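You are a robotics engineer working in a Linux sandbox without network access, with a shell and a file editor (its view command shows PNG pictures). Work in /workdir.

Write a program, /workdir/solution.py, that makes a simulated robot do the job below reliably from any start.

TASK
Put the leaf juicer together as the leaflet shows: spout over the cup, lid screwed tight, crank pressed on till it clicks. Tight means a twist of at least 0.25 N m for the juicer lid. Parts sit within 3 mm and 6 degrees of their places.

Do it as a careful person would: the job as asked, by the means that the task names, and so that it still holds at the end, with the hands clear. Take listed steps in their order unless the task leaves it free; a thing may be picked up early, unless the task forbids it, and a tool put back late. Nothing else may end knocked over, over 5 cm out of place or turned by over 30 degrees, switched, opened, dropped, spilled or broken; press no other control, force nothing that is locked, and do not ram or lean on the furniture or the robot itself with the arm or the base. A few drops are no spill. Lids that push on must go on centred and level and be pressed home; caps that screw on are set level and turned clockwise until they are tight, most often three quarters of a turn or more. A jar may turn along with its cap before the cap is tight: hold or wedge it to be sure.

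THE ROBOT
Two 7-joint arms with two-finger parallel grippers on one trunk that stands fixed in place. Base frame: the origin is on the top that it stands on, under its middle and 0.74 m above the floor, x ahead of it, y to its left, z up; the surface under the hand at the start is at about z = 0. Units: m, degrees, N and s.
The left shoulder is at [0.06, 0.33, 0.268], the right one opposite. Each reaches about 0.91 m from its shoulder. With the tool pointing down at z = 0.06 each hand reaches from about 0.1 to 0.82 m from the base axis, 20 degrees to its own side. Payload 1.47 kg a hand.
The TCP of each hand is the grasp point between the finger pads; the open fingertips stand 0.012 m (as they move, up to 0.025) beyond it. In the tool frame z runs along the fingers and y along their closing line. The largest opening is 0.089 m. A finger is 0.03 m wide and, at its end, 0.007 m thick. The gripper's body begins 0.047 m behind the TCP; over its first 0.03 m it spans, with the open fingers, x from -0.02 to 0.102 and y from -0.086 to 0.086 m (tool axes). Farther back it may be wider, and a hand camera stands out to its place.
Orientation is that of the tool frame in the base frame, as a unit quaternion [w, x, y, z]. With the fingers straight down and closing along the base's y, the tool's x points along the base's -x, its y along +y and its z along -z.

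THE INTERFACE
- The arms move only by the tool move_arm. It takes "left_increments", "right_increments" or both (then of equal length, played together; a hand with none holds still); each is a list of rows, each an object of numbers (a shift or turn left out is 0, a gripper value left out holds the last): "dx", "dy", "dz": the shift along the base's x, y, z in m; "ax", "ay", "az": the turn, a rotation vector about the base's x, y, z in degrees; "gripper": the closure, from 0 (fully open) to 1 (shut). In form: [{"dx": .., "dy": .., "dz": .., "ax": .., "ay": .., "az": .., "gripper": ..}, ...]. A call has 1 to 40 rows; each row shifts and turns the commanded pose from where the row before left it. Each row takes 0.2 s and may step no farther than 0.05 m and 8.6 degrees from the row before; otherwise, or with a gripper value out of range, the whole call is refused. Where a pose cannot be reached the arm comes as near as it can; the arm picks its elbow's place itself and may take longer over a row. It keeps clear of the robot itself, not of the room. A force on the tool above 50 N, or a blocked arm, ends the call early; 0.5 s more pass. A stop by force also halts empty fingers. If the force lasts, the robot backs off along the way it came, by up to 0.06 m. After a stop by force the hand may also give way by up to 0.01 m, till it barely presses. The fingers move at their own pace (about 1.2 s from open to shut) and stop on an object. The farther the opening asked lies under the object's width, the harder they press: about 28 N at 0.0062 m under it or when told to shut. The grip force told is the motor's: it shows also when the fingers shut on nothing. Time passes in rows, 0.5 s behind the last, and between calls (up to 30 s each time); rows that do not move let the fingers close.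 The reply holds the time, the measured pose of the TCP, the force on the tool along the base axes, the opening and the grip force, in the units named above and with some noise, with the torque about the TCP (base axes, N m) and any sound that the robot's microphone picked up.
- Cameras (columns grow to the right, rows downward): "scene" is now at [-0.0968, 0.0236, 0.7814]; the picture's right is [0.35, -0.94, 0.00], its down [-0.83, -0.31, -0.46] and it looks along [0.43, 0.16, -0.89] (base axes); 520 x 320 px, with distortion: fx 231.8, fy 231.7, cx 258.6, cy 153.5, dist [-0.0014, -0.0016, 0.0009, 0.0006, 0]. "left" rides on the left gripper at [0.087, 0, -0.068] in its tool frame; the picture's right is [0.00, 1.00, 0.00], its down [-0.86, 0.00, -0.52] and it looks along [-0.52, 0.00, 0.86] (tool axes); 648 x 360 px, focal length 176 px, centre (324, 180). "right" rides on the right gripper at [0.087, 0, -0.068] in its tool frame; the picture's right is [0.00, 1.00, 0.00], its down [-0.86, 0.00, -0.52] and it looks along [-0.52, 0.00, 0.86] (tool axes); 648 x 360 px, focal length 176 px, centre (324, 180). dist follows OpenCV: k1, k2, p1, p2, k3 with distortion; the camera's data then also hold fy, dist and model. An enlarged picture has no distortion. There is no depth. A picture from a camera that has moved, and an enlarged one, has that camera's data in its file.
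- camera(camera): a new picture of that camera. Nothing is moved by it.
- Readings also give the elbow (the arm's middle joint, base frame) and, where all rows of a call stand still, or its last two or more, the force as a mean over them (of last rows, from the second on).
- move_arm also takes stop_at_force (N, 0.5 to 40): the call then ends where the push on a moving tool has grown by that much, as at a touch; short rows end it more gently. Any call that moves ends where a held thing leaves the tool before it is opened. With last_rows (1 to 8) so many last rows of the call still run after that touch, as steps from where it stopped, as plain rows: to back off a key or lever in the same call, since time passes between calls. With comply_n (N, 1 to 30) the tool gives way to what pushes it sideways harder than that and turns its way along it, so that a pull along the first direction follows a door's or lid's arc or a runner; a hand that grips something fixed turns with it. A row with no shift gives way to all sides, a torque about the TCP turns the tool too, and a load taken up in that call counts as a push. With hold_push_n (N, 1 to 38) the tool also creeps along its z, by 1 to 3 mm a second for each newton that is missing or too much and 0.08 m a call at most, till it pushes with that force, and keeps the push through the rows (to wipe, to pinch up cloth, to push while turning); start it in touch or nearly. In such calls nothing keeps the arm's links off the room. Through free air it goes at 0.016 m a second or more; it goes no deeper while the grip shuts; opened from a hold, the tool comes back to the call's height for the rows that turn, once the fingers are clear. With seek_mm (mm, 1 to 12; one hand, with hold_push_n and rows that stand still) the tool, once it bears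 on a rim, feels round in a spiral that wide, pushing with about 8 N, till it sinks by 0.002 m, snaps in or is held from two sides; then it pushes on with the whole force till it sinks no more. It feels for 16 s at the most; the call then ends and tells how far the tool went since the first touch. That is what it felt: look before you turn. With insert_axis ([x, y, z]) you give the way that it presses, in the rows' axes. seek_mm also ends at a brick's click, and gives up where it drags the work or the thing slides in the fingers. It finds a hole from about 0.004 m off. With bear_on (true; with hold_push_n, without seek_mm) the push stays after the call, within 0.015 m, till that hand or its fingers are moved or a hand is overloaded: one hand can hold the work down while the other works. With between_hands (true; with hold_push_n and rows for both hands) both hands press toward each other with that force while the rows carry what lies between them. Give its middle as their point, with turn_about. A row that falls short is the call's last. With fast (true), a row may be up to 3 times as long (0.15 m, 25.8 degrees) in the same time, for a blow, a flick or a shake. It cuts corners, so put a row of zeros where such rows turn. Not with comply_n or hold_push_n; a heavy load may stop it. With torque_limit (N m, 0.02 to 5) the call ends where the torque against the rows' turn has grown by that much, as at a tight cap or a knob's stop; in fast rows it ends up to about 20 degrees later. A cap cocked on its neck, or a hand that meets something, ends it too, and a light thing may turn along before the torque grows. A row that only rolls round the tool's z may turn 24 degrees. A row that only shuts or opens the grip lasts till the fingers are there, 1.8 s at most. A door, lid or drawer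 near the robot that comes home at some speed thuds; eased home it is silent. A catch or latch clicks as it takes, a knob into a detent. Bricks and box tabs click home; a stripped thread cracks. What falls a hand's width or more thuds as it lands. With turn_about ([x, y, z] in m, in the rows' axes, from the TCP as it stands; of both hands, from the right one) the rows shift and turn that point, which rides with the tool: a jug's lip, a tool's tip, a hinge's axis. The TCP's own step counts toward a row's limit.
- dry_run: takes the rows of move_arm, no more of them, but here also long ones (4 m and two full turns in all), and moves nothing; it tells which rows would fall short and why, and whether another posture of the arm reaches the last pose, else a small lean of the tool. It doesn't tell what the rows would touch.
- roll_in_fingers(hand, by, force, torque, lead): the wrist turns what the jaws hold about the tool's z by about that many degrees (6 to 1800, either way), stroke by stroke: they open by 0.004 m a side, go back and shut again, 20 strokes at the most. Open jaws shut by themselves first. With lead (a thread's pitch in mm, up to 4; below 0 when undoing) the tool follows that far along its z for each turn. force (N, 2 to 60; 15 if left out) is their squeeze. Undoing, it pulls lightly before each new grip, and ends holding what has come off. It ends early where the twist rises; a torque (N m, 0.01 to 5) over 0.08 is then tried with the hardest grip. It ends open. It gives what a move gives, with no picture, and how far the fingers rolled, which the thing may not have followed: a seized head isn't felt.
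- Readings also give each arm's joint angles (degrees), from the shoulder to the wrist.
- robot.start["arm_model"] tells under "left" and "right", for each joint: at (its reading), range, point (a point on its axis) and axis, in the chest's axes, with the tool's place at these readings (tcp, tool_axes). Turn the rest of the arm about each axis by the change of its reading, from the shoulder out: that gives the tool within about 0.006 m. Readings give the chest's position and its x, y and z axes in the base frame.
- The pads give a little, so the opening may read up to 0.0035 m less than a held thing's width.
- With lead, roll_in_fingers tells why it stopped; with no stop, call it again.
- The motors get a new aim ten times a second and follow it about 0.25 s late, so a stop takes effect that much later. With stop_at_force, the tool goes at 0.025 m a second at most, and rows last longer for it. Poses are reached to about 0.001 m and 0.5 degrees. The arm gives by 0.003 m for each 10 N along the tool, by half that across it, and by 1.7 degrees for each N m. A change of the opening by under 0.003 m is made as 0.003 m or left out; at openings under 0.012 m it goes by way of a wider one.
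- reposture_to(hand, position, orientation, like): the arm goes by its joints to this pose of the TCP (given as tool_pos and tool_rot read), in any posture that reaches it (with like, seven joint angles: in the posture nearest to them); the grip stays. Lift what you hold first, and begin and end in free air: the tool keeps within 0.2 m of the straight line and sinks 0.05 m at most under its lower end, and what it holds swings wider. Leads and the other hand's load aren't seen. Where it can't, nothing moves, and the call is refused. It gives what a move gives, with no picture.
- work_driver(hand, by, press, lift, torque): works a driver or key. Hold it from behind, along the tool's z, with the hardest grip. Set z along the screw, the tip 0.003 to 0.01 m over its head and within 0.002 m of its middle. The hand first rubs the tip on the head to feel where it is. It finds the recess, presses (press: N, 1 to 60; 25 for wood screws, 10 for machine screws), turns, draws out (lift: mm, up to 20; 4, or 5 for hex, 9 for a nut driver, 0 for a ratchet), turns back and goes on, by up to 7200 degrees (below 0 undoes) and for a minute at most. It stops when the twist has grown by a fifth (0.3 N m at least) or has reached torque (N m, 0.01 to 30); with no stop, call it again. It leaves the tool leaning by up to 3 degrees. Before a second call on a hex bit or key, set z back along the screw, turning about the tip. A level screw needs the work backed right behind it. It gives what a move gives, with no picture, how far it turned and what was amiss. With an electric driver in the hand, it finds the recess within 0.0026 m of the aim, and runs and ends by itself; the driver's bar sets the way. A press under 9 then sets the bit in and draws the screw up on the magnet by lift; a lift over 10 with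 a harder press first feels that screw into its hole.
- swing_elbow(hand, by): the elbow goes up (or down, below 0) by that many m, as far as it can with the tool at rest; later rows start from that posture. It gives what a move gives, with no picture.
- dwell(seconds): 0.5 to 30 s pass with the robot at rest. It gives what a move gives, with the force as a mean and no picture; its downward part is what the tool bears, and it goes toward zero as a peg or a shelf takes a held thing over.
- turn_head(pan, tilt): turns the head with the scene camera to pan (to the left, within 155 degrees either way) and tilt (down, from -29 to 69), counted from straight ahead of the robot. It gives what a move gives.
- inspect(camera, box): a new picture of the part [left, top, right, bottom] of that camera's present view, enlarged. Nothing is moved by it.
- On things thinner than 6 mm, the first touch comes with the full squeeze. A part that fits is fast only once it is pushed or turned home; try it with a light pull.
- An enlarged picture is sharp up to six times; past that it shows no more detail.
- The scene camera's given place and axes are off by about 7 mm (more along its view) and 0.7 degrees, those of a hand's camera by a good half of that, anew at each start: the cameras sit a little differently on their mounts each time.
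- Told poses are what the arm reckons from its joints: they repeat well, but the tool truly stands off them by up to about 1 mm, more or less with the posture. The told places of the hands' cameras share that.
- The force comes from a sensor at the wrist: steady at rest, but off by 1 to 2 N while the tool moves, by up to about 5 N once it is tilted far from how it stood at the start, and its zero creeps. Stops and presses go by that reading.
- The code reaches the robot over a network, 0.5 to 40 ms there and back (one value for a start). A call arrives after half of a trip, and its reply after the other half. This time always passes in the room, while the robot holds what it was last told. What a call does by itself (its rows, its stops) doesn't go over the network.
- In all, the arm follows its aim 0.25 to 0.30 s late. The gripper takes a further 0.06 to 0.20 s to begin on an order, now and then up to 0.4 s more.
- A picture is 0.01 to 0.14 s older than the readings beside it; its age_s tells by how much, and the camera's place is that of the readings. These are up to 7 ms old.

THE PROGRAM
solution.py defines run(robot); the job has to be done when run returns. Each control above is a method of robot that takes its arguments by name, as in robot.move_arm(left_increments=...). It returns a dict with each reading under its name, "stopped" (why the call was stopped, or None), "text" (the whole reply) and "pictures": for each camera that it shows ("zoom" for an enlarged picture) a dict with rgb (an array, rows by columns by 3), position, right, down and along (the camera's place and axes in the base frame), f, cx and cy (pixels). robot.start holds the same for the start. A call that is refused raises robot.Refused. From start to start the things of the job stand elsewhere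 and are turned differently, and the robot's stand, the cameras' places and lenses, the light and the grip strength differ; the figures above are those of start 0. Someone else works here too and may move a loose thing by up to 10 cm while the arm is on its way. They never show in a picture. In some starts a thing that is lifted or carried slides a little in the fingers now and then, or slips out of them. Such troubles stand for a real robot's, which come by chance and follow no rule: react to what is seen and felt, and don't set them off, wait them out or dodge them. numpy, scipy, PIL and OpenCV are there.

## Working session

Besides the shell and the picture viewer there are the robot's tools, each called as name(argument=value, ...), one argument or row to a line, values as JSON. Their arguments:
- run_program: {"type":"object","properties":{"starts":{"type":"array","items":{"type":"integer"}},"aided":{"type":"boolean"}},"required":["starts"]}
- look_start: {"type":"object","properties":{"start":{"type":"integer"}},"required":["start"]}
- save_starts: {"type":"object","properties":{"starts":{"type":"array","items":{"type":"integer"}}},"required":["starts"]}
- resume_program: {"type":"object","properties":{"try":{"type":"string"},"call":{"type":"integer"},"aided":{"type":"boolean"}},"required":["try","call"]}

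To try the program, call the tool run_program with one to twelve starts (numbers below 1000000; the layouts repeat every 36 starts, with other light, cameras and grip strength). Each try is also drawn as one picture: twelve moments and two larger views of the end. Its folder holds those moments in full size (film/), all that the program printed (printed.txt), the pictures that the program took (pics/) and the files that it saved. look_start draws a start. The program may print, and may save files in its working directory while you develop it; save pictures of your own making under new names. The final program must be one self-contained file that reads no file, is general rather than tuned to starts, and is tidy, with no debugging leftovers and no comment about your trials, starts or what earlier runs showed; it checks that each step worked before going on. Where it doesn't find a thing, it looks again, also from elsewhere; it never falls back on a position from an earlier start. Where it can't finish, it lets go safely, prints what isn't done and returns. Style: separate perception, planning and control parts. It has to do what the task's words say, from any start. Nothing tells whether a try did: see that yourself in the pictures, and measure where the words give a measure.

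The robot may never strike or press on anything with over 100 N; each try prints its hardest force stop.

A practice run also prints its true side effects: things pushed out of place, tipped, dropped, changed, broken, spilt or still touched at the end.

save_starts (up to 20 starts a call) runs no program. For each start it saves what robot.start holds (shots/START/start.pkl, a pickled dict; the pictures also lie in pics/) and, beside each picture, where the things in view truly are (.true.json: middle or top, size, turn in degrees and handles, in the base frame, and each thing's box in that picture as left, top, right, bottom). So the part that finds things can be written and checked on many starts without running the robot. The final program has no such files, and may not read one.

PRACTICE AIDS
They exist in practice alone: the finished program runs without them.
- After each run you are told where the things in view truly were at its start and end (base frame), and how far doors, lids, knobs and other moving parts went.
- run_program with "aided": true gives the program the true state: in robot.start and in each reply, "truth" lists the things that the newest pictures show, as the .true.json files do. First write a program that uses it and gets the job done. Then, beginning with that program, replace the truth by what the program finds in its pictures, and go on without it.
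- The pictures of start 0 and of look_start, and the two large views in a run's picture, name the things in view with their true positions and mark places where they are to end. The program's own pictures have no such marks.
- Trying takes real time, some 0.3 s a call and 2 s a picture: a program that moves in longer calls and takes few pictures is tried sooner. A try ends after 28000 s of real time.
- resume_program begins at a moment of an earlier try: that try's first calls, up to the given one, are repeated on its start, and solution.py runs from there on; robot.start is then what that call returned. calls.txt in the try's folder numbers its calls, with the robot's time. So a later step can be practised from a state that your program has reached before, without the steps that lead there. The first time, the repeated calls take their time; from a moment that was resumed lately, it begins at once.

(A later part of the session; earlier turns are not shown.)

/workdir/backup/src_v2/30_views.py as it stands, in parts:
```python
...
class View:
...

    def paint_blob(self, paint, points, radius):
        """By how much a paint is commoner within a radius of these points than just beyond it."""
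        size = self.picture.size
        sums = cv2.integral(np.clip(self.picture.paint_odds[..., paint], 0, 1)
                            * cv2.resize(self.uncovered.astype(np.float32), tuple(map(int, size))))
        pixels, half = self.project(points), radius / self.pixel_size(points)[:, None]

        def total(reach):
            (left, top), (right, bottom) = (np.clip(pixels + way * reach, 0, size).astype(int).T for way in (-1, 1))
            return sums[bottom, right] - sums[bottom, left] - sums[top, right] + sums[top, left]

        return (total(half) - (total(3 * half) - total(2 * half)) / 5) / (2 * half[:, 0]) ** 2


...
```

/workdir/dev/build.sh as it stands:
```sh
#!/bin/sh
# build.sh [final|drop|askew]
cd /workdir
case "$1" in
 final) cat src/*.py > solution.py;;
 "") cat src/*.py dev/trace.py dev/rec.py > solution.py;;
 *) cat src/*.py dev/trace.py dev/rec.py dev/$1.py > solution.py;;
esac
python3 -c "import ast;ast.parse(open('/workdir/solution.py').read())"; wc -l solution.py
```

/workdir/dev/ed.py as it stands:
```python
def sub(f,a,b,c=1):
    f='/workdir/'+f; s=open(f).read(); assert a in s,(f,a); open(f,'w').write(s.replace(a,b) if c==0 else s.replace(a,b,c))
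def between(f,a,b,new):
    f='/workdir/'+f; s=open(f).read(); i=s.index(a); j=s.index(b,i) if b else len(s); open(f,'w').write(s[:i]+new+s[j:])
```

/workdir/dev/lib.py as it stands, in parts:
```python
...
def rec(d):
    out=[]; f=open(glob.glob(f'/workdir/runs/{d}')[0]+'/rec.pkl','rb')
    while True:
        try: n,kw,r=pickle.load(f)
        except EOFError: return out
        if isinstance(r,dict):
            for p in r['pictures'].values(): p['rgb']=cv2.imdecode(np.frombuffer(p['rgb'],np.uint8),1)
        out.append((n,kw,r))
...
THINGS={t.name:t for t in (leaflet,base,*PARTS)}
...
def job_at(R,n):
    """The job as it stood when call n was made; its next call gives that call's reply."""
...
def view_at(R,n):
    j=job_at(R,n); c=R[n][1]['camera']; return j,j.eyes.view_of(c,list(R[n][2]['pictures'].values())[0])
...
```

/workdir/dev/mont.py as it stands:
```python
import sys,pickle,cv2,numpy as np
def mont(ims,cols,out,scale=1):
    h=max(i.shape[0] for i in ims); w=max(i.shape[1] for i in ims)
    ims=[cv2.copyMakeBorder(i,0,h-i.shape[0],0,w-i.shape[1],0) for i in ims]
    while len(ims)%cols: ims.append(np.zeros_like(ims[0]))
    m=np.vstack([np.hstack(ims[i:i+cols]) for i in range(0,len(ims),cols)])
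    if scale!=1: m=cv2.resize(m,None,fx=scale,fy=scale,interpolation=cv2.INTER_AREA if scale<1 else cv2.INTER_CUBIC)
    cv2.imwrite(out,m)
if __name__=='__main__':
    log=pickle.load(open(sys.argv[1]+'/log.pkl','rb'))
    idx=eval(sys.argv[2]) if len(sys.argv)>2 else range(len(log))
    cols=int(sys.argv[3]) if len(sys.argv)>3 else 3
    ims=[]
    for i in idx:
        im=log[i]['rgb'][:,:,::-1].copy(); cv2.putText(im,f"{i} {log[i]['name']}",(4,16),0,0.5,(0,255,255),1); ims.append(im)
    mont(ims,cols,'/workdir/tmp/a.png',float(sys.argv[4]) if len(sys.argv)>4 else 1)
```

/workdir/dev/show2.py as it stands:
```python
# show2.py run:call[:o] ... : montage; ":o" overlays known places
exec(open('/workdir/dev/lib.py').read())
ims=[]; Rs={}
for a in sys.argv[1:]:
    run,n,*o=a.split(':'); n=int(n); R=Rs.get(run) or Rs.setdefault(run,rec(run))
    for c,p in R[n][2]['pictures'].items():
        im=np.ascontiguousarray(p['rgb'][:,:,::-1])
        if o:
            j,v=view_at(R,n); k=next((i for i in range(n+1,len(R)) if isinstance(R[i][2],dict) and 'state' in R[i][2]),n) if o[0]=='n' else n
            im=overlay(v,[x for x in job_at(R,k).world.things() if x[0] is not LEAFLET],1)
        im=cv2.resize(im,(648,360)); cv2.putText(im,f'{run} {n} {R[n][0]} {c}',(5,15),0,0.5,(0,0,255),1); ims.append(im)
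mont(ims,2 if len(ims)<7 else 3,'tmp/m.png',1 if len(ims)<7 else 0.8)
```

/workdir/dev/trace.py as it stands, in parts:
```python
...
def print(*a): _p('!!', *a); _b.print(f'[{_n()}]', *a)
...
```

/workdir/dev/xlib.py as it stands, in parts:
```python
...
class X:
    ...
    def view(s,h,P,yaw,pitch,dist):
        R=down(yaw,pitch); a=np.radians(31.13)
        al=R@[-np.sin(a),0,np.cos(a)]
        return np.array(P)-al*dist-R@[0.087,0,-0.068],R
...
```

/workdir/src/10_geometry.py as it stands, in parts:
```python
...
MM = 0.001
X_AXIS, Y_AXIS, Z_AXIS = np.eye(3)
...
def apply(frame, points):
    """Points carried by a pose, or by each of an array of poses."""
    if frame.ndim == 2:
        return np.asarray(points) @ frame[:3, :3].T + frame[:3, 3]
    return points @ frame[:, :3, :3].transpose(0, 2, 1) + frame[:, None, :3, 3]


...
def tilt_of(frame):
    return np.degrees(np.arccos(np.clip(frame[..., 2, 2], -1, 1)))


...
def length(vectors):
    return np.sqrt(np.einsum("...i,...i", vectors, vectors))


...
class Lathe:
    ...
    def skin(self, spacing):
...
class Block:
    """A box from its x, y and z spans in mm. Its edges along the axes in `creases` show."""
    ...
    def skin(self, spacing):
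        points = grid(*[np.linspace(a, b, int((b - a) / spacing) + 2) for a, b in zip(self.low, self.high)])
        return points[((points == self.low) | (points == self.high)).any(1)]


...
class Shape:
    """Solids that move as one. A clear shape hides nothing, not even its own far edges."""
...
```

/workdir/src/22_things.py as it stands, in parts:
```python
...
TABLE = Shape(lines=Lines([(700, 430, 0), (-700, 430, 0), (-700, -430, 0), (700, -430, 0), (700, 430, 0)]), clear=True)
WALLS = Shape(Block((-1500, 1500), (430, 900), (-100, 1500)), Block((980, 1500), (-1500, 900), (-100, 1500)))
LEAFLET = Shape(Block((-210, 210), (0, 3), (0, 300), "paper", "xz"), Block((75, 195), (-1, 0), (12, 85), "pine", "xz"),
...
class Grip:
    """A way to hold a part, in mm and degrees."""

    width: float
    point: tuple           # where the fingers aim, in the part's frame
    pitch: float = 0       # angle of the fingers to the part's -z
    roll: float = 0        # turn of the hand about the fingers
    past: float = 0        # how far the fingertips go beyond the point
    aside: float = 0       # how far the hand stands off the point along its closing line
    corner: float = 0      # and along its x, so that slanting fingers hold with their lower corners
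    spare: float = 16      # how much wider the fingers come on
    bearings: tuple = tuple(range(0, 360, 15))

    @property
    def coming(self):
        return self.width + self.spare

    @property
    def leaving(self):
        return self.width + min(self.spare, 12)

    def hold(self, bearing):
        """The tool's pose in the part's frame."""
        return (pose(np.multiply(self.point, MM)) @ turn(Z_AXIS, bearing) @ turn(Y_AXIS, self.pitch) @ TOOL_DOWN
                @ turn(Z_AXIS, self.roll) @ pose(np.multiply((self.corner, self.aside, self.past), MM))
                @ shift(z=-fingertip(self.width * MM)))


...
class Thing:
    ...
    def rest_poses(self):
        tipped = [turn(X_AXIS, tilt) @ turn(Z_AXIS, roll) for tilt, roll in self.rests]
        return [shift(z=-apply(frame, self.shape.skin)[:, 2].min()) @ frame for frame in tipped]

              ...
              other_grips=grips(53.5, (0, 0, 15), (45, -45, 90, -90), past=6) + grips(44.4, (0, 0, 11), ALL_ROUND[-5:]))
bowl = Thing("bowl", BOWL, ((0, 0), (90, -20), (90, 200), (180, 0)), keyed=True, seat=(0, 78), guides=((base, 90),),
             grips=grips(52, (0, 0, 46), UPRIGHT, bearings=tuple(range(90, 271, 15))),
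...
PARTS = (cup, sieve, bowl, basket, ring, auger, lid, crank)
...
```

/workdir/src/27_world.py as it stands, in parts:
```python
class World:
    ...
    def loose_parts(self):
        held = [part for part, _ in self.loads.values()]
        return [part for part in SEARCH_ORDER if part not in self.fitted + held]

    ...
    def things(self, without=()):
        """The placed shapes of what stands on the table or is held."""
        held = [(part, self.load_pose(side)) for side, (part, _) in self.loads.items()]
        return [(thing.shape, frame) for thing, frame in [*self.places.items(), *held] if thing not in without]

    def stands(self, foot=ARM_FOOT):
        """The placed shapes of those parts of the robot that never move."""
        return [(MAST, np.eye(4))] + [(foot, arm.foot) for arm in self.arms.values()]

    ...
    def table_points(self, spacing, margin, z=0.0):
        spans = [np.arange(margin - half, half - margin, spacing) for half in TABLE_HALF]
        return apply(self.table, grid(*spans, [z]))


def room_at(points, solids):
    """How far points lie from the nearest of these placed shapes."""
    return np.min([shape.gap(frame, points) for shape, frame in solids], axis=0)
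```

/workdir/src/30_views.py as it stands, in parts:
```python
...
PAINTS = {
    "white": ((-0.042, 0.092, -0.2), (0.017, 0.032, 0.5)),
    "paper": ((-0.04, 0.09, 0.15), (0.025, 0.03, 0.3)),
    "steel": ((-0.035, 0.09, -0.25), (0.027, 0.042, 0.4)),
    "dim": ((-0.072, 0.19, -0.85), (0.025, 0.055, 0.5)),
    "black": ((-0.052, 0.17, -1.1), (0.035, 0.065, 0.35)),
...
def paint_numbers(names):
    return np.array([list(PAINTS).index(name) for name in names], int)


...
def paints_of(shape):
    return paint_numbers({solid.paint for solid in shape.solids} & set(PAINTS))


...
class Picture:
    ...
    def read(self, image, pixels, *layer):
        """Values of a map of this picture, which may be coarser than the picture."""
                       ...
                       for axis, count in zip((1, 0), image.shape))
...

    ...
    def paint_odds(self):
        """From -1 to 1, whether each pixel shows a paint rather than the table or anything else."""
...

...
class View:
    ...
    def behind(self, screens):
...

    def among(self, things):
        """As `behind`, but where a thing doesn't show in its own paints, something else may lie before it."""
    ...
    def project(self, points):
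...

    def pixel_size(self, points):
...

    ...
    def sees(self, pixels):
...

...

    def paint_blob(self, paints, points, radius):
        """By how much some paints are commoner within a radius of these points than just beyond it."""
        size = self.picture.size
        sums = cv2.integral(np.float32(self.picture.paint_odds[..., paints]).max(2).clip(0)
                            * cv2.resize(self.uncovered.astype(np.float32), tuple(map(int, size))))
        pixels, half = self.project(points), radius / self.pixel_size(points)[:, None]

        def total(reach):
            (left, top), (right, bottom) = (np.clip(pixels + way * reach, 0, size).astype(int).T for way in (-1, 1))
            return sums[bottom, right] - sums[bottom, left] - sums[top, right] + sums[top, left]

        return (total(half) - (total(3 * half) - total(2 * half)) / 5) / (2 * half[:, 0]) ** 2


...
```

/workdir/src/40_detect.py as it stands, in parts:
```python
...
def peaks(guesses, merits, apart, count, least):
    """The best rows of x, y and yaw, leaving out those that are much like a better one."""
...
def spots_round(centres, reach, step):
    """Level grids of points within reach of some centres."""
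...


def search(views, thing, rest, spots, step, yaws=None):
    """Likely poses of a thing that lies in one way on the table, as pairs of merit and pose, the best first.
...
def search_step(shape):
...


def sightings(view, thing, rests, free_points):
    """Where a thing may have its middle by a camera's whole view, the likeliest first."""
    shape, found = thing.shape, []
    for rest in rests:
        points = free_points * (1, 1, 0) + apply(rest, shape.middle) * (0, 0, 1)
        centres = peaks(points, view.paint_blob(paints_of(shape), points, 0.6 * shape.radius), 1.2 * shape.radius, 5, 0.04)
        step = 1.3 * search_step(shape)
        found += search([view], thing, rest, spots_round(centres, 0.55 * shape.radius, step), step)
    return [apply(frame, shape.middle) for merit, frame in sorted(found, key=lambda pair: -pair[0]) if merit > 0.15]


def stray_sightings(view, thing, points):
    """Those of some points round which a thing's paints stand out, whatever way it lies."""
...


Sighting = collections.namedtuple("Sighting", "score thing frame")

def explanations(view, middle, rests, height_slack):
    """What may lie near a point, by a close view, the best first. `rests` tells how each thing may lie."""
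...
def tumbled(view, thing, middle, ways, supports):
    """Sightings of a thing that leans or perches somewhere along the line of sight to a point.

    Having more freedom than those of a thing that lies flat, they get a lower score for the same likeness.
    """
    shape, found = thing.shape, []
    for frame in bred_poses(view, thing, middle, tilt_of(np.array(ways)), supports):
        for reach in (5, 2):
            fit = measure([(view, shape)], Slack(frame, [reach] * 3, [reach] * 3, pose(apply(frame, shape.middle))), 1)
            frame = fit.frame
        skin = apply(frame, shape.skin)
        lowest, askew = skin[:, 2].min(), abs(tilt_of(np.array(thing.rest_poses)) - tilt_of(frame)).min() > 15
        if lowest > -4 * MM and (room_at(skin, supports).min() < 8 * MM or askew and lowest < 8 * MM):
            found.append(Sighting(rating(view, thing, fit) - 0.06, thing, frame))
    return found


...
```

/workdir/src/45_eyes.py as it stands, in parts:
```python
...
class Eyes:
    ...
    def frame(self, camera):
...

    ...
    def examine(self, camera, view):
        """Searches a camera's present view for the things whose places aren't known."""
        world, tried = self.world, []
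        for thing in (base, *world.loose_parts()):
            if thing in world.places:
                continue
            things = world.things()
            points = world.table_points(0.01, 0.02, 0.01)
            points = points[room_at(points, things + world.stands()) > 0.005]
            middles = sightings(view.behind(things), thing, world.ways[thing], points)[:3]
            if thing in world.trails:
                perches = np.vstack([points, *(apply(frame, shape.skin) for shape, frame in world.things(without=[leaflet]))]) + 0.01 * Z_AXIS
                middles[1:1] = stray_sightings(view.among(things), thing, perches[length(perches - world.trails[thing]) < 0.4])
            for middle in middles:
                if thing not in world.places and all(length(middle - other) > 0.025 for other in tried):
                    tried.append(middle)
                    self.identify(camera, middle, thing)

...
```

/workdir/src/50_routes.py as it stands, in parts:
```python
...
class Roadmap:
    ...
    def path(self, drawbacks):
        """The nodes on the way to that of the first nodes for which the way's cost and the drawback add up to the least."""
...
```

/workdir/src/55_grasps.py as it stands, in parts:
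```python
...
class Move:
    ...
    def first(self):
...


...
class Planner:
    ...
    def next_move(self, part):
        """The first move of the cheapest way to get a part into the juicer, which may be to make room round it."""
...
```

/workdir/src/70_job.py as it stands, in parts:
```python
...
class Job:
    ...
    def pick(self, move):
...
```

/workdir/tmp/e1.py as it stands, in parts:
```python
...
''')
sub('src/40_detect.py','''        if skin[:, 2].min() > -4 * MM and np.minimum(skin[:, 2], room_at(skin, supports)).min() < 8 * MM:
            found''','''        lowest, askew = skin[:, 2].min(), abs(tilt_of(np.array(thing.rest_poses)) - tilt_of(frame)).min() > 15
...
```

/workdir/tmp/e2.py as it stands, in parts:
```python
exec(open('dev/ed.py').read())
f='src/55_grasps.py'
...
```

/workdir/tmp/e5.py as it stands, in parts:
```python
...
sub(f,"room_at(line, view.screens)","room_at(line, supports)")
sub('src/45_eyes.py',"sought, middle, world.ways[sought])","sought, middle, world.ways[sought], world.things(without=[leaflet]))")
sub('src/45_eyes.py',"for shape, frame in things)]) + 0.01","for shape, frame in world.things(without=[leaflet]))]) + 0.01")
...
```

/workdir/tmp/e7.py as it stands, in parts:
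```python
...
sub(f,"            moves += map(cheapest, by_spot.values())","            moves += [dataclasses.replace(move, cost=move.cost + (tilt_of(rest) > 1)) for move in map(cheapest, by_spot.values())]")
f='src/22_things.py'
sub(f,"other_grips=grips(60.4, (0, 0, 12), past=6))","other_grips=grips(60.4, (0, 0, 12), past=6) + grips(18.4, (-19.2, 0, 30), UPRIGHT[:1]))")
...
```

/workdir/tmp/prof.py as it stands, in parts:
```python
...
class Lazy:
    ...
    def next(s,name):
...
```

```bash
cd /workdir; cat > tmp/e3.py <<'EOF'
exec(open('dev/ed.py').read())
f='src/40_detect.py'
between(f,'def sightings(','Sighting = collections','''def blobs(view, shape, points, count, least):
    """For each paint of a shape, those of some points round which it stands out most."""
    return [peak for paint in paints_of(shape)
            for peak in peaks(points, view.paint_blob(paint, points, 0.6 * shape.radius), 1.2 * shape.radius, count, least)]


def sightings(view, table, thing, rests, free_points):
    """Where a thing may have its middle by a camera's whole view, the likeliest first."""
    shape, step, found = thing.shape, 1.3 * search_step(thing.shape), []
    table_only = view.behind([(SURROUNDINGS, table)])
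    for rest in rests:
        centres = blobs(table_only, shape, free_points * (1, 1, 0) + apply(rest, shape.middle) * Z_AXIS, 5, 0.04)
        found += search([view], thing, rest, spots_round(centres, 0.55 * shape.radius, step), step)
    return [apply(frame, shape.middle) for merit, frame in sorted(found, key=lambda pair: -pair[0]) if merit > 0.15]


''')
f='src/30_views.py'
sub(f,'''    return paint_numbers({solid.paint for solid in shape.solids} & set(PAINTS))''',
'''    """The numbers of a shape's paints, the more striking first."""
    return paint_numbers([name for name in reversed(PAINTS) if any(solid.paint == name for solid in shape.solids)])''')
sub(f,'''    def paint_blob(self, paints, points, radius):
        """By how much some paints are commoner''','''    def paint_blob(self, paint, points, radius):
        """By how much a paint is commoner''')
sub(f,'np.float32(self.picture.paint_odds[..., paints]).max(2).clip(0)','np.float32(self.picture.paint_odds[..., paint]).clip(0)')
f='src/22_things.py'
sub(f,'WALLS = Shape(','''SURROUNDINGS = Shape(*[Block(x, y, (-1, 0)) for far in (9000, -9000)
                       for x, y in (((np.sign(far) * 700, far), (-far, far)), ((-far, far), (np.sign(far) * 430, far)))])
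WALLS = Shape(''')
f='src/45_eyes.py'
sub(f,'''            middles = sightings(view.behind(things), thing, world.ways[thing], points)[:3]
            if thing in world.trails:
                perches = np.vstack([points, *(apply(frame, shape.skin) for shape, frame in world.things(without=[leaflet]))]) + 0.01 * Z_AXIS
                middles[1:1] = stray_sightings(view.among(things), thing, perches[length(perches - world.trails[thing]) < 0.4])
''','''            middles = sightings(view.behind(things), world.table, thing, world.ways[thing], points)[:3]
            if thing in world.trails:
                tops = [apply(frame, shape.skin) for shape, frame in world.things(without=[leaflet])]
                points = np.vstack([points, *tops]) + 0.01 * Z_AXIS
                middles[1:1] = blobs(view.behind([(SURROUNDINGS, world.table)]).among(things), thing.shape,
                                     points[length(points - world.trails[thing]) < 0.4], 2, 0.1)[:3]
''')
EOF
python3 tmp/e3.py; cat > tmp/sight.py <<'EOF'
exec(open('/workdir/dev/lib.py').read())
import re
res=collections.defaultdict(list); T=0
for d in sorted(sum((glob.glob('/workdir/runs/'+g) for g in sys.argv[1:]),[])):
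    name=os.path.basename(d); R=rec(name)
    n0=int(re.search(r'\[(\d+)\] plan',open(d+'/trace.txt').read())[1]); known=job_at(R,n0+1).world.places
    for n in range(20,n0):
        if R[n][0]!='camera': continue
        j,v=view_at(R,n); w=j.world
        if w.table is None or v.picture.lens.table_tint is None: continue
        fixed=[(t.shape,known[t]) for t in (leaflet,base)]; v=v.behind(fixed)
        free=w.table_points(0.01,0.02,0.01); free=free[room_at(free,fixed+w.stands())>0.005]
        for t in PARTS:
            if t not in known: continue
            m=apply(known[t],t.shape.middle)
            if v.sees(v.project(apply(known[t],t.shape.skin))).mean()<0.9 or v.pixel_size(m)>0.0045: continue
            t0=time.time(); s=sightings(v,w.table,t,t.rest_poses[:t.usual],free); T+=time.time()-t0
            res[t.name].append((next((i for i,p in enumerate(s) if length(p-m)<0.035),9),len(s)))
for k,v in res.items(): v=np.array(v); print(k,len(v),'first %.2f top3 %.2f'%((v[:,0]<1).mean(),(v[:,0]<3).mean()),'n %.1f'%v[:,1].mean())
print(T/sum(map(len,res.values())))
EOF
python3 tmp/sight.py '032_*' 2>&1 | cut -c1-300; dev/t 032_start52 395 440 200
```

```text
cup 28 first 1.00 top3 1.00 n 2.1
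sieve 25 first 0.96 top3 0.96 n 1.9
bowl 25 first 0.92 top3 0.96 n 3.9
seal ring 33 first 0.97 top3 0.97 n 2.2
crank 27 first 1.00 top3 1.00 n 3.5
basket 21 first 0.76 top3 1.00 n 2.9
auger 16 first 1.00 top3 1.00 n 1.0
lid 22 first 0.95 top3 0.95 n 3.8
0.21155809993066158
[399]   load lid agr 0.74 v1.0 d [ 0.2  0.  -0.1] [-0.   0.1  0.3] [187.2 276.4 162.7] yaw 136 tilt 0.3
[399]   locate seal ring agr 0.98 v0.1 d [-0.2 -1.1  0. ] [-0. -0. -0.] [186.9 274.8 148. ] yaw 30 tilt 0.0
[402]   load lid agr 0.72 v1.0 d [ 0.  0. -0.] [ 0.  -0.  -0.2] [186.8 275.  162.9] yaw 136 tilt 0.4
[402]   locate seal ring agr 0.88 v0.1 d [-0.3  0.1  0. ] [-0. -0. -0.] [186.7 274.9 148. ] yaw 30 tilt 0.0
[407]   load lid agr 0.78 v0.9 d [-0.2 -0.   0.2] [-0.  -0.1  0.2] [189.3 275.2 152.8] yaw 136 tilt 0.2
[407]   locate bowl agr 0.97 v0.2 d [-2.1 -0.4  0.4] [ 0.  -0.  -1.1] [187.5 274.6  78.4] yaw -91 tilt 0.0
[410]   load lid agr 0.74 v0.9 d [ 0.1 -0.  -0. ] [-0.   0.  -0.3] [187.8 274.5 152.3] yaw 136 tilt 0.4
[410]   locate bowl agr 0.96 v0.2 d [0.1 0.2 0.3] [ 0.  -0.  -0.2] [187.6 274.8  78.3] yaw -91 tilt 0.0
[412]   touched 5.1 above target [188.2 275.2 145.1] yaw 136 tilt 0.1
[413]    reply move_arm {'hold_push_n': 5} ["right joints allow a turn about the tool's z of: [40.0, -180.0]"]
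[418]   locate lid agr 0.79 v0.9 d [-0.1 -1.1  0.2] [-0.4  0.1 -1.7] [187.9 274.6 144.2] yaw 135 tilt 0.4
[418]   locate lid agr 0.80 v0.9 d [-0.1 -1.3  0.4] [-0.8  0.4 -2.3] [187.8 274.4 144.4] yaw 134 tilt 0.9
[419]   go right 1 [ 78.  30.   0.  67.  -0.  83. 138.] off 0
[425] free_roll (np.float64(0.0), np.float64(0.0))
[425] !! Trouble: the hand has no room to turn the lid.
[428]   go right 1 [ 30.  23.   0.  64.  -0.  92. 135.] off 1
[429]   go left 1 [ 24. -73.   0. 155.   0.  98.  -7.] off 1
[435] free_roll (np.float64(-50.0), np.float64(40.0))
```

```bash
cd /workdir; dev/t 032_start48 150 275 175 | grep -v "  go \|  load\|touched"
```

```text
[154]    reply reposture_to {'hand': 'left'} ['heard: thud']
[155]    reply reposture_to {'hand': 'left'} ['stopped (left hand): the held thing left the tool; the commanded pose is now the measured one']
[155] !! Trouble: the bowl slipped out of the fingers.
[161]   tumbled (0.74 [524.9 436.3  25.7] yaw -155 tilt 89.9) (0.69 [524.8 435.9  27.4] yaw -155 tilt 91.0)
[161] identify left bowl [494.9 461.5] -> ('bowl', '[524.8 436.2  26.5] yaw -155 tilt 90.0') (bow 90 0.73) (bow 90 0.61) (bow 90 0.57) (bow 0 0.47) 
[161] plan bowl left pitch 0 0 stage [452.4 124.1   0. ] yaw -30 tilt 0.0 cost 16.5 (0.0 0.0) 2.8s
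[167] identify left basket [457.9 442.8] -> ('basket', '[459.6 442.2   0. ] yaw 0 tilt 0.0') (bas 0 0.88) 
[172]   locate basket agr 0.74 v0.9 d [ 0.3 -0.3  0.2] [ 0.2 -0.1  0. ] [459.9 441.9   0.2] yaw 0 tilt 0.2
[186]    reply reposture_to {'hand': 'left'} ['heard: thud', 'stopped (left hand): the held thing left the tool; the commanded pose is now the measured one']
[186] !! Trouble: the basket slipped out of the fingers.
[187] plan bowl left pitch -25 0 seat cost 2.9 (1.1 0.4) 0.0s
[192] identify left bowl [495.8 461.1] -> ('basket', '[525.2 444.4  21.8] yaw -154 tilt 90.0') (bas 90 0.64) (bow 90 0.63) (bow 90 0.62) (bas 90 0.60) NO
[193] identify left bowl [406.9   4.5] -> ('basket', '[392.   24.6  61. ] yaw -0 tilt 180.0') (bas 180 0.77) (cra 90 0.69) (bas 0 0.67) (bas 90 0.66) NO
[194] identify left bowl [388.8  88.6] -> None  NO
[195]   tumbled (0.26 [462.5  -8.8  65.3] yaw 40 tilt 137.1)
[195] identify left bowl [422.5  24.8] -> None  NO
[195] !! Trouble: the bowl isn't where it was.
[201] identify left bowl [521.6 477.7] -> ('basket', '[519.9 447.3  21.8] yaw -159 tilt 90.0') (bas 90 0.56) (bow 90 0.56) (bas 90 0.54) (bas 180 0.47) NO
[205] identify left bowl [521.1 484.7] -> ('basket', '[524.3 451.9  21.8] yaw -154 tilt 90.0') (bas 90 0.55) (bas 90 0.52) (bas 180 0.48) (bow 0 0.45) NO
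[206]   tumbled (0.45 [499.4 497.4  13.1] yaw -24 tilt 40.2) (0.41 [499.5 495.   16.3] yaw -22 tilt 40.4)
[206] identify left bowl [494.8 476.1] -> ('basket', '[524.7 451.7  21.8] yaw -155 tilt 90.0') (bas 90 0.59) (bas 90 0.51) (bow 0 0.44) (bow 90 0.43) NO
[211]   tumbled (0.44 [843.9 731.4  79. ] yaw 13 tilt 158.4) (0.41 [845.4 727.2  77.7] yaw 9 tilt 162.2)
[211] identify left bowl [849.6 715.1] -> ('bowl', '[879.6 681.4  26.5] yaw 41 tilt 90.0') (bow 90 0.44) (bow 90 0.42) (bow 0 0.41) (bow 180 0.40) NO
[212]   tumbled (0.44 [502.4 508.2  17. ] yaw -15 tilt 57.1) (0.44 [504.2 505.4  17.5] yaw -15 tilt 57.9)
[212] identify left bowl [508.2 506. ] -> ('basket', '[525.8 460.8  21.8] yaw -154 tilt 90.0') (bas 90 0.52) (bas 90 0.48) (bow 90 0.45) (bas 90 0.45) NO
[213]   tumbled (0.46 [503.7 500.9  20.2] yaw -15 tilt 56.1) (0.46 [502.8 497.3  22.5] yaw -14 tilt 55.9)
[213] identify left bowl [508.3 435.3] -> ('basket', '[495.8 462.9  61. ] yaw -0 tilt 180.0') (bas 180 0.45) (bow 0 0.38) NO
[214] identify left bowl [882.1 700.6] -> ('bowl', '[856.9 735.3  70. ] yaw -61 tilt 180.0') (bow 180 0.44) (bas 0 0.43) (bow 90 0.43) (bow 90 0.41) NO
[215]   tumbled (0.47 [813.9 713.9  14.1] yaw 16 tilt 24.4) (0.47 [841.4 727.2  81. ] yaw 15 tilt 158.5)
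[215] identify left bowl [862.9 692.8] -> ('bowl', '[837.8 721.5  26.5] yaw 56 tilt 90.0') (bow 90 0.42) (bow 90 0.40) (bow 180 0.39) (bow 180 0.38) NO
[220]   tumbled (0.48 [ 63.7 469.1  25.3] yaw 96 tilt 73.3) (0.46 [ 67.2 462.1  28.5] yaw 93 tilt 74.0)
[220] identify right bowl [ 82.5 480. ] -> ('bowl', '[ 63.1 463.4  26.5] yaw 134 tilt 90.0') (bow 90 0.52) (bow 90 0.48) (bow 90 0.45) (bow 90 0.43) NO
[221]   tumbled (0.40 [499.2 509.5  18.1] yaw -5 tilt 59.7)
[221] identify right bowl [501.1 498.9] -> ('basket', '[520.2 463.   21.8] yaw -155 tilt 90.0') (bas 90 0.48) (bas 90 0.46) (bow 90 0.41) NO
[222] identify right bowl [594.1 -31.2] -> None  NO
[223] identify right bowl [402.4 801.1] -> ('bowl', '[392.7 746.5  26.5] yaw 46 tilt 90.0') (bow 90 0.39) (bow 0 0.38) (bow 0 0.38) (cra 90 0.37) NO
[227]   tumbled (0.33 [704.1 887.7  57.5] yaw 149 tilt 110.2) (0.33 [701.2 885.2  60.1] yaw 166 tilt 107.2)
[227] identify left bowl [675.4 888.8] -> ('bowl', '[656.2 902.6  26.5] yaw 59 tilt 90.0') (bow 90 0.55) (bas 90 0.50) (bow 0 0.40) (bow 180 0.39) NO
[228]   tumbled (0.41 [511.  498.6  12.5] yaw -30 tilt 48.9) (0.37 [498.7 473.2  17.1] yaw 21 tilt 35.8)
[228] identify left bowl [515.3 484.8] -> ('basket', '[529.6 454.5  21.8] yaw -156 tilt 90.0') (bas 90 0.58) (bow 90 0.57) (bas 90 0.55) (bow 90 0.47) NO
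[229]   tumbled (0.51 [529.5 442.9  20.8] yaw 46 tilt 73.1) (0.48 [529.3 440.1  22. ] yaw 48 tilt 70.1)
[229] identify left bowl [529.3 555.5] -> None  NO
[230]   tumbled (0.34 [679.6 835.9  43.9] yaw 71 tilt 105.1)
[230] identify left bowl [742.9 837. ] -> ('bowl', '[757.8 842.2  26.5] yaw 60 tilt 90.0') (bow 90 0.60) (bas 90 0.52) (bas 90 0.52) (bas 90 0.49) 
[230] !! Trouble: neither hand can bring the bowl to its place.
[235] identify left bowl [492.6 461.5] -> ('bowl', '[524.6 434.7  26.5] yaw -155 tilt 90.0') (bow 90 0.61) (bas 90 0.57) (bow 90 0.56) (bas 90 0.55) 
[235] plan bowl left pitch -25 0 stage [452.4 140.2   0. ] yaw -90 tilt 0.0 cost 6.3 (1.1 0.4) 1.0s
[240] identify left bowl [496.2 460.2] -> ('bowl', '[524.4 434.8  26.5] yaw 24 tilt 90.0') (bow 90 0.64) (bas 90 0.64) (bow 90 0.63) (bas 90 0.57) 
[240] plan bowl left pitch -25 0 stage [468.5 124.1   0. ] yaw 180 tilt 0.0 cost 5.8 (1.1 0.4) 1.1s
[244] identify left bowl [523.7 473. ] -> ('bowl', '[524.4 434.9  26.5] yaw -155 tilt 90.0') (bow 90 0.65) (bas 90 0.64) (bow 90 0.64) (bas 90 0.58) 
[244] plan bowl left pitch -25 0 stage [452.4 140.2   0. ] yaw -90 tilt 0.0 cost 5.7 (1.1 0.4) 0.9s
[248] identify left bowl [496.1 460.5] -> ('bowl', '[524.3 434.7  26.5] yaw 24 tilt 90.0') (bow 90 0.67) (bas 90 0.66) (bow 90 0.65) (bas 90 0.61) 
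[248] plan bowl left pitch -25 0 stage [468.5 124.1   0. ] yaw 180 tilt 0.0 cost 5.8 (1.1 0.4) 1.0s
[254]   locate bowl agr 0.64 v0.9 d [ 0.2 -0.1  0.1] [ 0.1  0.  -0. ] [524.6 434.6  26.6] yaw 24 tilt 89.9
```

```bash
cd /workdir; dev/t 032_start48 254 345 175 | grep  "plan\|identify\|!!\|tumbled"; python3 dev/show2.py 032_start48:161:n 032_start48:192 032_start48:193:n 032_start48:230:n 032_start48:240:n 032_start48:254:n 2>&1 | cut -c1-300
```

```text
[276] plan bowl left pitch 0 0 seat cost 0.5 (0.0 0.0) 0.7s
[281] identify left bowl [452.4 124.1] -> ('bowl', '[468.2 124.2   0. ] yaw 75 tilt 0.0') (bow 0 0.85) (bow 0 0.75) (bow 0 0.66) (bow 0 0.56) 
[281] plan bowl left pitch 0 0 seat cost 0.6 (0.0 0.0) 0.6s
[285] identify left bowl [472.4 139.8] -> ('bowl', '[468.1 124.3   0. ] yaw 75 tilt 0.0') (bow 0 0.84) (bow 0 0.68) (bow 0 0.67) (bow 0 0.57) 
[314] plan basket left pitch 0 0 from giver 180 [380. 300. 300.] yaw 31 tilt 90.0 seat cost 6.5 (1.2 0.0) 2.3s
[320] identify right basket [393.5  30.3] -> ('basket', '[395.2  30.1  61. ] yaw 0 tilt 180.0') (bas 180 0.85) (bas 0 0.70) (bas 90 0.60) 
```

View /workdir/tmp/m.png

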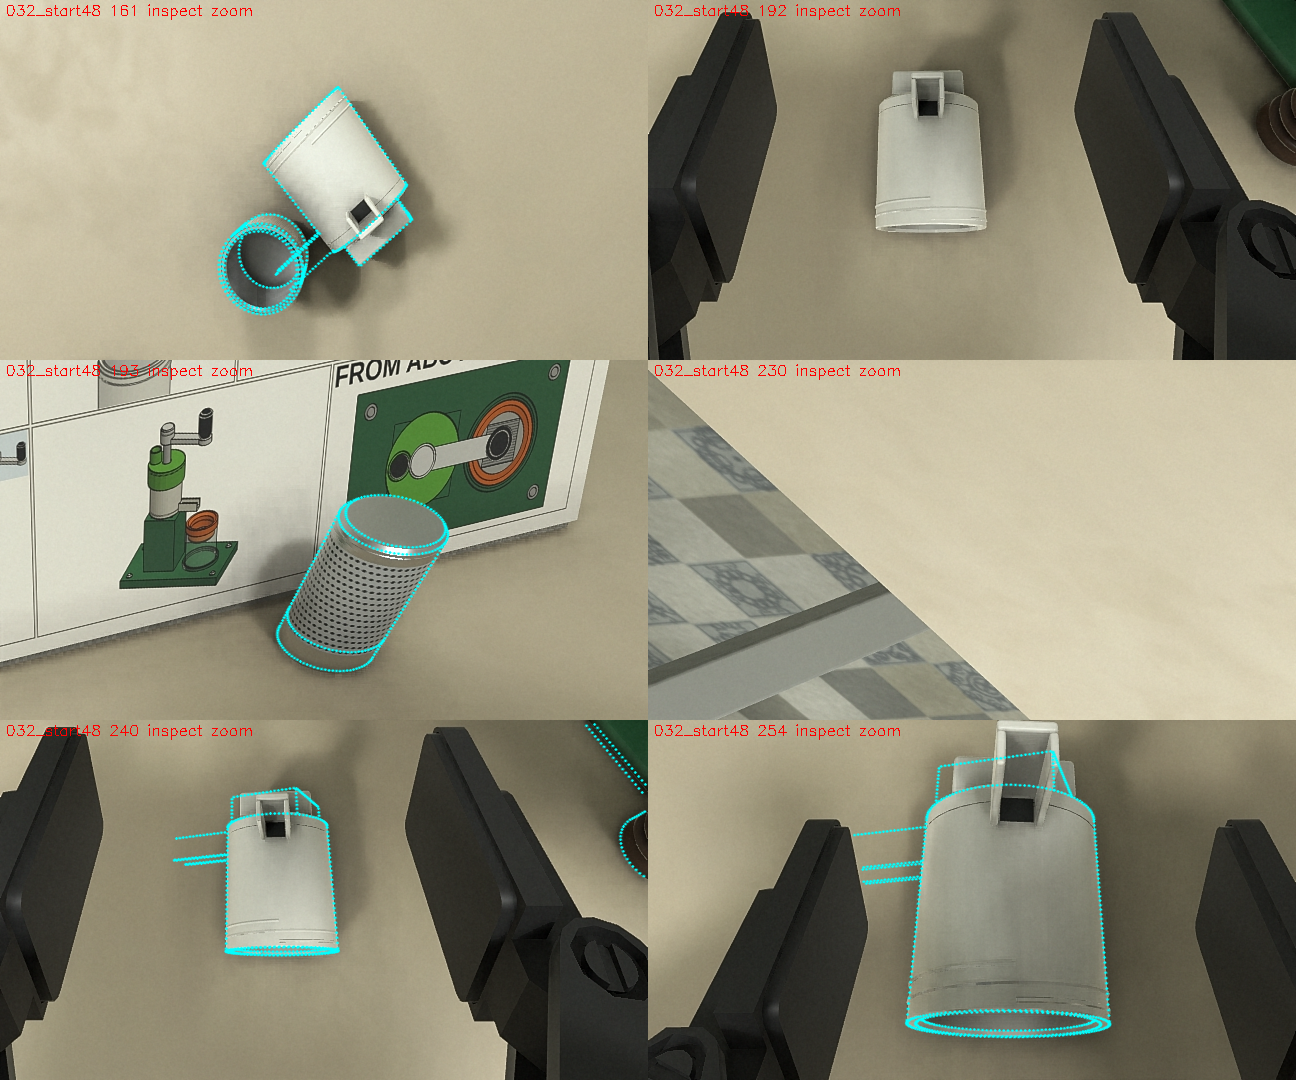

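```bash
cd /workdir; cat > tmp/e4.py <<'EOF'
exec(open('dev/ed.py').read())
f='src/22_things.py'
sub(f,'((0, 0), (90, -20), (90, 200), (180, 0))','((0, 0), (90, -20), (90, 90), (90, 200), (180, 0))')
sub(f,'''    @property
    def seat_pose''','''    def askew_by(self, frame):
        """The least angle between this pose and one in which it lies freely on the table."""
        rests = np.array(self.rest_poses)
        if self.plain:
            return abs(tilt_of(rests) - tilt_of(frame)).min()
        return np.degrees(np.arccos(min(1, (rests[:, 2, :3] @ frame[2, :3]).max())))

    @property
    def seat_pose''')
f='src/40_detect.py'
sub(f,'''        lowest, askew = skin[:, 2].min(), abs(tilt_of(np.array(thing.rest_poses)) - tilt_of(frame)).min() > 15
        if lowest > -4 * MM and (room_at(skin, supports).min() < 8 * MM or askew and lowest < 8 * MM):
''','''        lowest, propped = skin[:, 2].min(), room_at(skin, supports).min() < 8 * MM
        if lowest > -4 * MM and (propped or lowest < 8 * MM and thing.askew_by(frame) > 15):
''')
EOF
python3 tmp/e4.py; cat > tmp/id.py <<'EOF'
exec(open('/workdir/dev/lib.py').read())
# id.py run part n x y ... : redo identify on a recorded zoom
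R=rec(sys.argv[1]); t=THINGS[sys.argv[2]]
for a in sys.argv[3:]:
    n,x,y=map(int,a.split(',')); j,v=view_at(R,n); w=j.world; w.places.pop(t,None); w.ways[t]=t.rest_poses; m=np.array([x,y,26])*MM
    f=explanations(v.behind(w.things()),m,{k:w.ways[k] for k in w.loose_parts()},0.7)
    g=sorted(tumbled(v.among(w.things()),t,m,w.ways[t],w.things(without=[leaflet])),key=lambda s:-s.score)
    print(n,[(s.thing.name,round(s.score,2),s.frame[2,:3].round(1).tolist()) for s in f[:3]],'|',[(round(s.score,2),s.frame[2,:3].round(1).tolist()) for s in g[:2]])
EOF
python3 tmp/id.py 032_start48 bowl 161,495,461 192,495,461 240,496,460 2>&1 | cut -c1-400; ls -ld --time-style=full-iso runs/032_*/film.png | awk '{print $7,$9}'
```

```text
161 [('bowl', np.float64(0.9), [1.0, 0.0, 0.0]), ('bowl', np.float64(0.73), [-0.3, 0.9, 0.0]), ('bowl', np.float64(0.61), [-0.3, -0.9, 0.0])] | [(np.float64(0.72), [-0.0, 1.0, 0.0]), (np.float64(0.69), [-0.1, 1.0, -0.0])]
192 [('bowl', np.float64(0.84), [1.0, 0.0, 0.0]), ('basket', np.float64(0.65), [0.0, 1.0, 0.0]), ('bowl', np.float64(0.63), [-0.3, 0.9, 0.0])] | [(np.float64(0.67), [1.0, 0.3, -0.0]), (np.float64(0.61), [0.9, 0.5, -0.0])]
240 [('bowl', np.float64(0.9), [1.0, 0.0, 0.0]), ('basket', np.float64(0.64), [0.0, 1.0, 0.0]), ('bowl', np.float64(0.64), [-0.3, -0.9, 0.0])] | [(np.float64(0.66), [0.9, 0.3, -0.0]), (np.float64(0.66), [0.9, 0.3, -0.0])]
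00:00:00.000000000 runs/032_start48/film.png
00:00:00.000000000 runs/032_start49/film.png
00:00:00.000000000 runs/032_start50/film.png
00:00:00.000000000 runs/032_start51/film.png
00:00:00.000000000 runs/032_start52/film.png
00:00:00.000000000 runs/032_start53/film.png
00:00:00.000000000 runs/032_start54/film.png
00:00:00.000000000 runs/032_start55/film.png
```

```bash
cd /workdir; timeout 300 python3 tmp/plan.py "[13,18]" 2>&1 | tail -22 | cut -c1-200; python3 - <<'EOF' 2>&1 | cut -c1-300
exec(open('/workdir/dev/lib.py').read())
R=rec('032_start49'); j=job_at(R,537); t=time.time(); m=j.planner.next_move(crank); print(m.side,m.cost,(m.drop.tool-m.pick.tool)[:3,3],time.time()-t)
R=rec('032_start54'); j=job_at(R,361); j.world.fitted.append(auger); t=time.time(); m=j.planner.next_move(lid); print(m.side,m.cost,m.seats,time.time()-t)
EOF
dev/build.sh
```

```text
13 14s cup:lrrrrrrrrrr 0.4/1.0 | sie:rrllrrrrrrrrrrrrrrrrrrrr 5.5/0.8 | bow:rlrrrr 0.0/0.3 | basket? | sea:rrrrrrr 0.0/0.0 | aug:rllllllllll 0.0/0.0 | lid:lrrllrrrrrr 1.7/0.0 | cra:rlllllllll 1.2/0.0
left 32.3230951377542 [0.05 0.02 0.  ] 7.9694459438323975
left 5.906517698180913 False 1.4978036880493164
2770 solution.py
```

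run_program(
  starts=[85,90,56,57,58,59,60,61],
)

```text
start 85: the program ran to its end; ended at 666 s after 472 calls; force stops 0; side effects: none; picture: runs/033_start85/film.png
truly, at the start (base frame, m): juice cup middle [0.164, -0.146, 0.026], turned -125.0 degrees; foam sieve middle [-0.014, 0.228, 0.012], turned 169.0 degrees; spouted bowl middle [0.303, 0.078, 0.035], turned -53.0 degrees; strainer basket middle [0.163, 0.354, 0.031], turned 51.0 degrees; seal ring middle [0.356, 0.153, 0.005], turned -48.0 degrees; juicer auger middle [0.47, 0.553, 0.053], turned 49.0 degrees; juicer lid middle [0.08, 0.09, 0.022], turned -172.0 degrees; juicer crank middle [-0.057, 0.067, 0.011], turned 41.0 degrees; juicer leaflet middle [0.579, 0.059, 0.133], turned -150.0 degrees
truly, at the end (base frame, m): juice cup middle [0.21, 0.227, 0.038], turned 100.0 degrees; foam sieve middle [0.21, 0.227, 0.062], turned -146.0 degrees; spouted bowl middle [0.246, 0.262, 0.113], turned -135.0 degrees; juicer auger middle [0.257, 0.273, 0.152], turned 5.0 degrees; juicer lid middle [0.257, 0.273, 0.157], turned 169.0 degrees; juicer crank middle [0.234, 0.25, 0.211], turned -136.0 degrees
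[191] Trouble: the basket isn't under the hand.
[471] The juicer is put together.
[472] cpu 66.0

start 90: the program ran to its end; ended at 782 s after 526 calls; force stops 0; side effects: none; picture: runs/033_start90/film.png
truly, at the start (base frame, m): juice cup middle [0.179, 0.257, 0.026], turned 45.0 degrees; foam sieve middle [0.263, 0.137, 0.012], turned 90.0 degrees; spouted bowl middle [0.399, 0.37, 0.035], turned -154.0 degrees; strainer basket middle [0.369, 0.518, 0.031], turned 120.0 degrees; seal ring middle [0.483, 0.474, 0.005], turned -46.0 degrees; juicer auger middle [0.669, 0.547, 0.053], turned -150.0 degrees; juicer crank middle [0.119, 0.184, 0.011], turned 169.0 degrees; juicer leaflet middle [0.525, 0.144, 0.133], turned -136.0 degrees
truly, at the end (base frame, m): juice cup middle [0.281, 0.298, 0.038], turned -75.0 degrees; foam sieve middle [0.281, 0.298, 0.062], turned 106.0 degrees; spouted bowl middle [0.317, 0.333, 0.113], turned -135.0 degrees; juicer auger middle [0.328, 0.344, 0.152], turned -166.0 degrees; juicer lid middle [0.328, 0.344, 0.157], turned 36.0 degrees; juicer crank middle [0.303, 0.32, 0.211], turned -135.0 degrees; juicer leaflet middle [0.525, 0.144, 0.133], turned -136.0 degrees
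[138] Trouble: the spout isn't where it seemed to be.
[228] Trouble: the seal ring isn't under the hand.
[525] The juicer is put together.
[526] cpu 142.3

start 56: the program ran to its end; ended at 608 s after 440 calls; force stops 0; side effects: none; picture: runs/033_start56/film.png
truly, at the start (base frame, m): juice cup middle [0.213, -0.062, 0.026], turned -45.0 degrees; foam sieve middle [0.116, 0.139, 0.012], turned 95.0 degrees; spouted bowl middle [0.336, 0.438, 0.035], turned 147.0 degrees; strainer basket middle [0.725, 0.551, 0.031], turned -12.0 degrees; seal ring middle [0.46, 0.324, 0.005], turned -80.0 degrees; juicer auger middle [0.544, 0.253, 0.053], turned -3.0 degrees; juicer lid middle [0.311, 0.029, 0.022], turned -69.0 degrees; juicer crank middle [0.373, 0.138, 0.011], turned -41.0 degrees; juicer leaflet middle [0.638, 0.087, 0.133], turned -138.0 degrees
truly, at the end (base frame, m): juice cup middle [0.281, 0.226, 0.038], turned -16.0 degrees; foam sieve middle [0.281, 0.226, 0.062], turned 95.0 degrees; spouted bowl middle [0.317, 0.262, 0.113], turned -135.0 degrees; juicer lid middle [0.328, 0.273, 0.157], turned -43.0 degrees; juicer crank middle [0.306, 0.25, 0.211], turned -134.0 degrees; juicer leaflet middle [0.638, 0.087, 0.133], turned -138.0 degrees
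[170] Trouble: the basket isn't under the hand.
[439] The juicer is put together.
[440] cpu 57.5

start 57: the program ran to its end; ended at 775 s after 539 calls; force stops 0; side effects: none; picture: runs/033_start57/film.png
truly, at the start (base frame, m): juice cup middle [0.26, 0.268, 0.026], turned -76.0 degrees; foam sieve middle [0.215, -0.254, 0.012], turned -61.0 degrees; spouted bowl middle [0.403, 0.13, 0.035], turned -80.0 degrees; strainer basket middle [0.325, 0.554, 0.031], turned -37.0 degrees; seal ring middle [0.248, 0.481, 0.005], turned -74.0 degrees; juicer auger middle [0.171, 0.325, 0.053], turned 60.0 degrees; juicer lid middle [0.133, -0.017, 0.022], turned -95.0 degrees; juicer crank middle [0.322, -0.191, 0.011], turned -158.0 degrees; juicer leaflet middle [0.618, 0.073, 0.133], turned -80.0 degrees
truly, at the end (base frame, m): juice cup middle [0.239, 0.059, 0.038], turned -166.0 degrees; foam sieve middle [0.238, 0.059, 0.062], turned 172.0 degrees; spouted bowl middle [0.239, 0.108, 0.113], turned -90.0 degrees; juicer auger middle [0.239, 0.123, 0.152], turned 104.0 degrees; juicer lid middle [0.239, 0.124, 0.157], turned -72.0 degrees; juicer crank middle [0.239, 0.09, 0.211], turned -91.0 degrees
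[96] Trouble: the sieve isn't under the hand.
[159] Trouble: the bowl slipped out of the fingers.
[449] Trouble: the crank slipped out of the fingers.
[538] The juicer is put together.
[539] cpu 86.6

start 58: the program ran to its end; ended at 702 s after 493 calls; force stops 0; side effects: none; picture: runs/033_start58/film.png
truly, at the start (base frame, m): juice cup middle [0.307, -0.151, 0.026], turned -83.0 degrees; foam sieve middle [0.496, -0.519, 0.012], turned -48.0 degrees; spouted bowl middle [0.114, 0.12, 0.035], turned 80.0 degrees; seal ring middle [0.028, -0.209, 0.005], turned -63.0 degrees; juicer auger middle [-0.022, -0.124, 0.053], turned 162.0 degrees; juicer lid middle [0.404, -0.271, 0.022], turned 62.0 degrees; juicer crank middle [0.562, -0.626, 0.011], turned 33.0 degrees; juicer leaflet middle [0.577, -0.055, 0.133], turned -36.0 degrees
truly, at the end (base frame, m): juice cup middle [0.268, -0.285, 0.038], turned -127.0 degrees; foam sieve middle [0.268, -0.284, 0.062], turned -3.0 degrees; spouted bowl middle [0.233, -0.25, 0.113], turned -45.0 degrees; juicer auger middle [0.222, -0.24, 0.152], turned -123.0 degrees; juicer lid middle [0.221, -0.239, 0.157], turned 79.0 degrees; juicer crank middle [0.245, -0.263, 0.211], turned -45.0 degrees
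[205]    [refused] reposture_to it found no way there; nothing moved
[206] Trouble: the left arm was stopped on its way.
[492] The juicer is put together.
[493] cpu 81.5

start 59: the program ran to its end; ended at 708 s after 496 calls; force stops 0; side effects: none; picture: runs/033_start59/film.png
truly, at the start (base frame, m): juice cup middle [0.084, 0.089, 0.026], turned 50.0 degrees; foam sieve middle [0.163, 0.006, 0.012], turned -34.0 degrees; spouted bowl middle [0.424, 0.367, 0.035], turned 98.0 degrees; strainer basket middle [0.269, 0.542, 0.031], turned 136.0 degrees; seal ring middle [0.216, 0.333, 0.005], turned 119.0 degrees; juicer auger middle [0.271, 0.056, 0.053], turned -57.0 degrees; juicer lid middle [0.189, -0.147, 0.022], turned 46.0 degrees; juicer crank middle [-0.076, -0.106, 0.011], turned -130.0 degrees; juicer leaflet middle [0.576, 0.018, 0.133], turned -129.0 degrees
truly, at the end (base frame, m): juice cup middle [0.21, 0.156, 0.038], turned -149.0 degrees; foam sieve middle [0.21, 0.157, 0.062], turned 11.0 degrees; spouted bowl middle [0.246, 0.192, 0.113], turned -135.0 degrees; juicer auger middle [0.258, 0.202, 0.152], turned -39.0 degrees; juicer lid middle [0.258, 0.203, 0.157], turned 77.0 degrees; juicer crank middle [0.234, 0.179, 0.211], turned -135.0 degrees
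[134] Trouble: the bowl slipped out of the fingers.
[215]    [refused] reposture_to it found no way there; nothing moved
[220] Trouble: the right hand didn't get where it should.
[243] Trouble: the seal ring slipped out of the fingers.
[495] The juicer is put together.
[496] cpu 67.0

start 60: the program ran to its end; ended at 636 s after 438 calls; force stops 0; side effects: none; picture: runs/033_start60/film.png
truly, at the start (base frame, m): juice cup middle [0.28, -0.521, 0.026], turned -137.0 degrees; foam sieve middle [0.48, -0.487, 0.012], turned -48.0 degrees; spouted bowl middle [0.46, -0.319, 0.035], turned -146.0 degrees; strainer basket middle [0.164, -0.239, 0.031], turned -152.0 degrees; seal ring middle [0.408, -0.194, 0.005], turned 24.0 degrees; juicer auger middle [0.081, -0.053, 0.053], turned -14.0 degrees; juicer lid middle [0.377, -0.58, 0.022], turned 82.0 degrees; juicer crank middle [0.611, -0.4, 0.011], turned 142.0 degrees; juicer leaflet middle [0.595, -0.052, 0.133], turned -38.0 degrees
truly, at the end (base frame, m): foam sieve middle [0.339, -0.356, 0.062], turned 55.0 degrees; spouted bowl middle [0.304, -0.32, 0.113], turned -44.0 degrees; juicer auger middle [0.293, -0.31, 0.152], turned 123.0 degrees; juicer lid middle [0.292, -0.309, 0.157], turned 109.0 degrees; juicer crank middle [0.316, -0.333, 0.211], turned -44.0 degrees
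[87] Trouble: the sieve isn't under the hand.
[437] The juicer is put together.
[438] cpu 58.3

start 61: the program ran to its end; ended at 645 s after 455 calls; force stops 0; side effects: none; picture: runs/033_start61/film.png
truly, at the start (base frame, m): juice cup middle [0.086, -0.077, 0.026], turned -17.0 degrees; foam sieve middle [0.287, 0.001, 0.012], turned -146.0 degrees; spouted bowl middle [0.369, 0.077, 0.035], turned 11.0 degrees; strainer basket middle [0.208, 0.365, 0.031], turned 0.0 degrees; seal ring middle [0.25, 0.437, 0.005], turned 118.0 degrees; juicer auger middle [0.596, 0.417, 0.053], turned 76.0 degrees; juicer lid middle [0.129, 0.124, 0.022], turned -12.0 degrees; juicer crank middle [0.45, 0.207, 0.011], turned -36.0 degrees; juicer leaflet middle [0.628, 0.057, 0.133], turned -127.0 degrees
truly, at the end (base frame, m): juice cup middle [0.28, 0.227, 0.038], turned 89.0 degrees; foam sieve middle [0.28, 0.227, 0.062], turned -131.0 degrees; spouted bowl middle [0.317, 0.262, 0.113], turned -135.0 degrees; juicer auger middle [0.328, 0.273, 0.152], turned 62.0 degrees; juicer lid middle [0.328, 0.274, 0.157], turned -40.0 degrees; juicer crank middle [0.305, 0.25, 0.211], turned -135.0 degrees; juicer leaflet middle [0.628, 0.057, 0.133], turned -127.0 degrees
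[454] The juicer is put together.
[455] cpu 60.6
```

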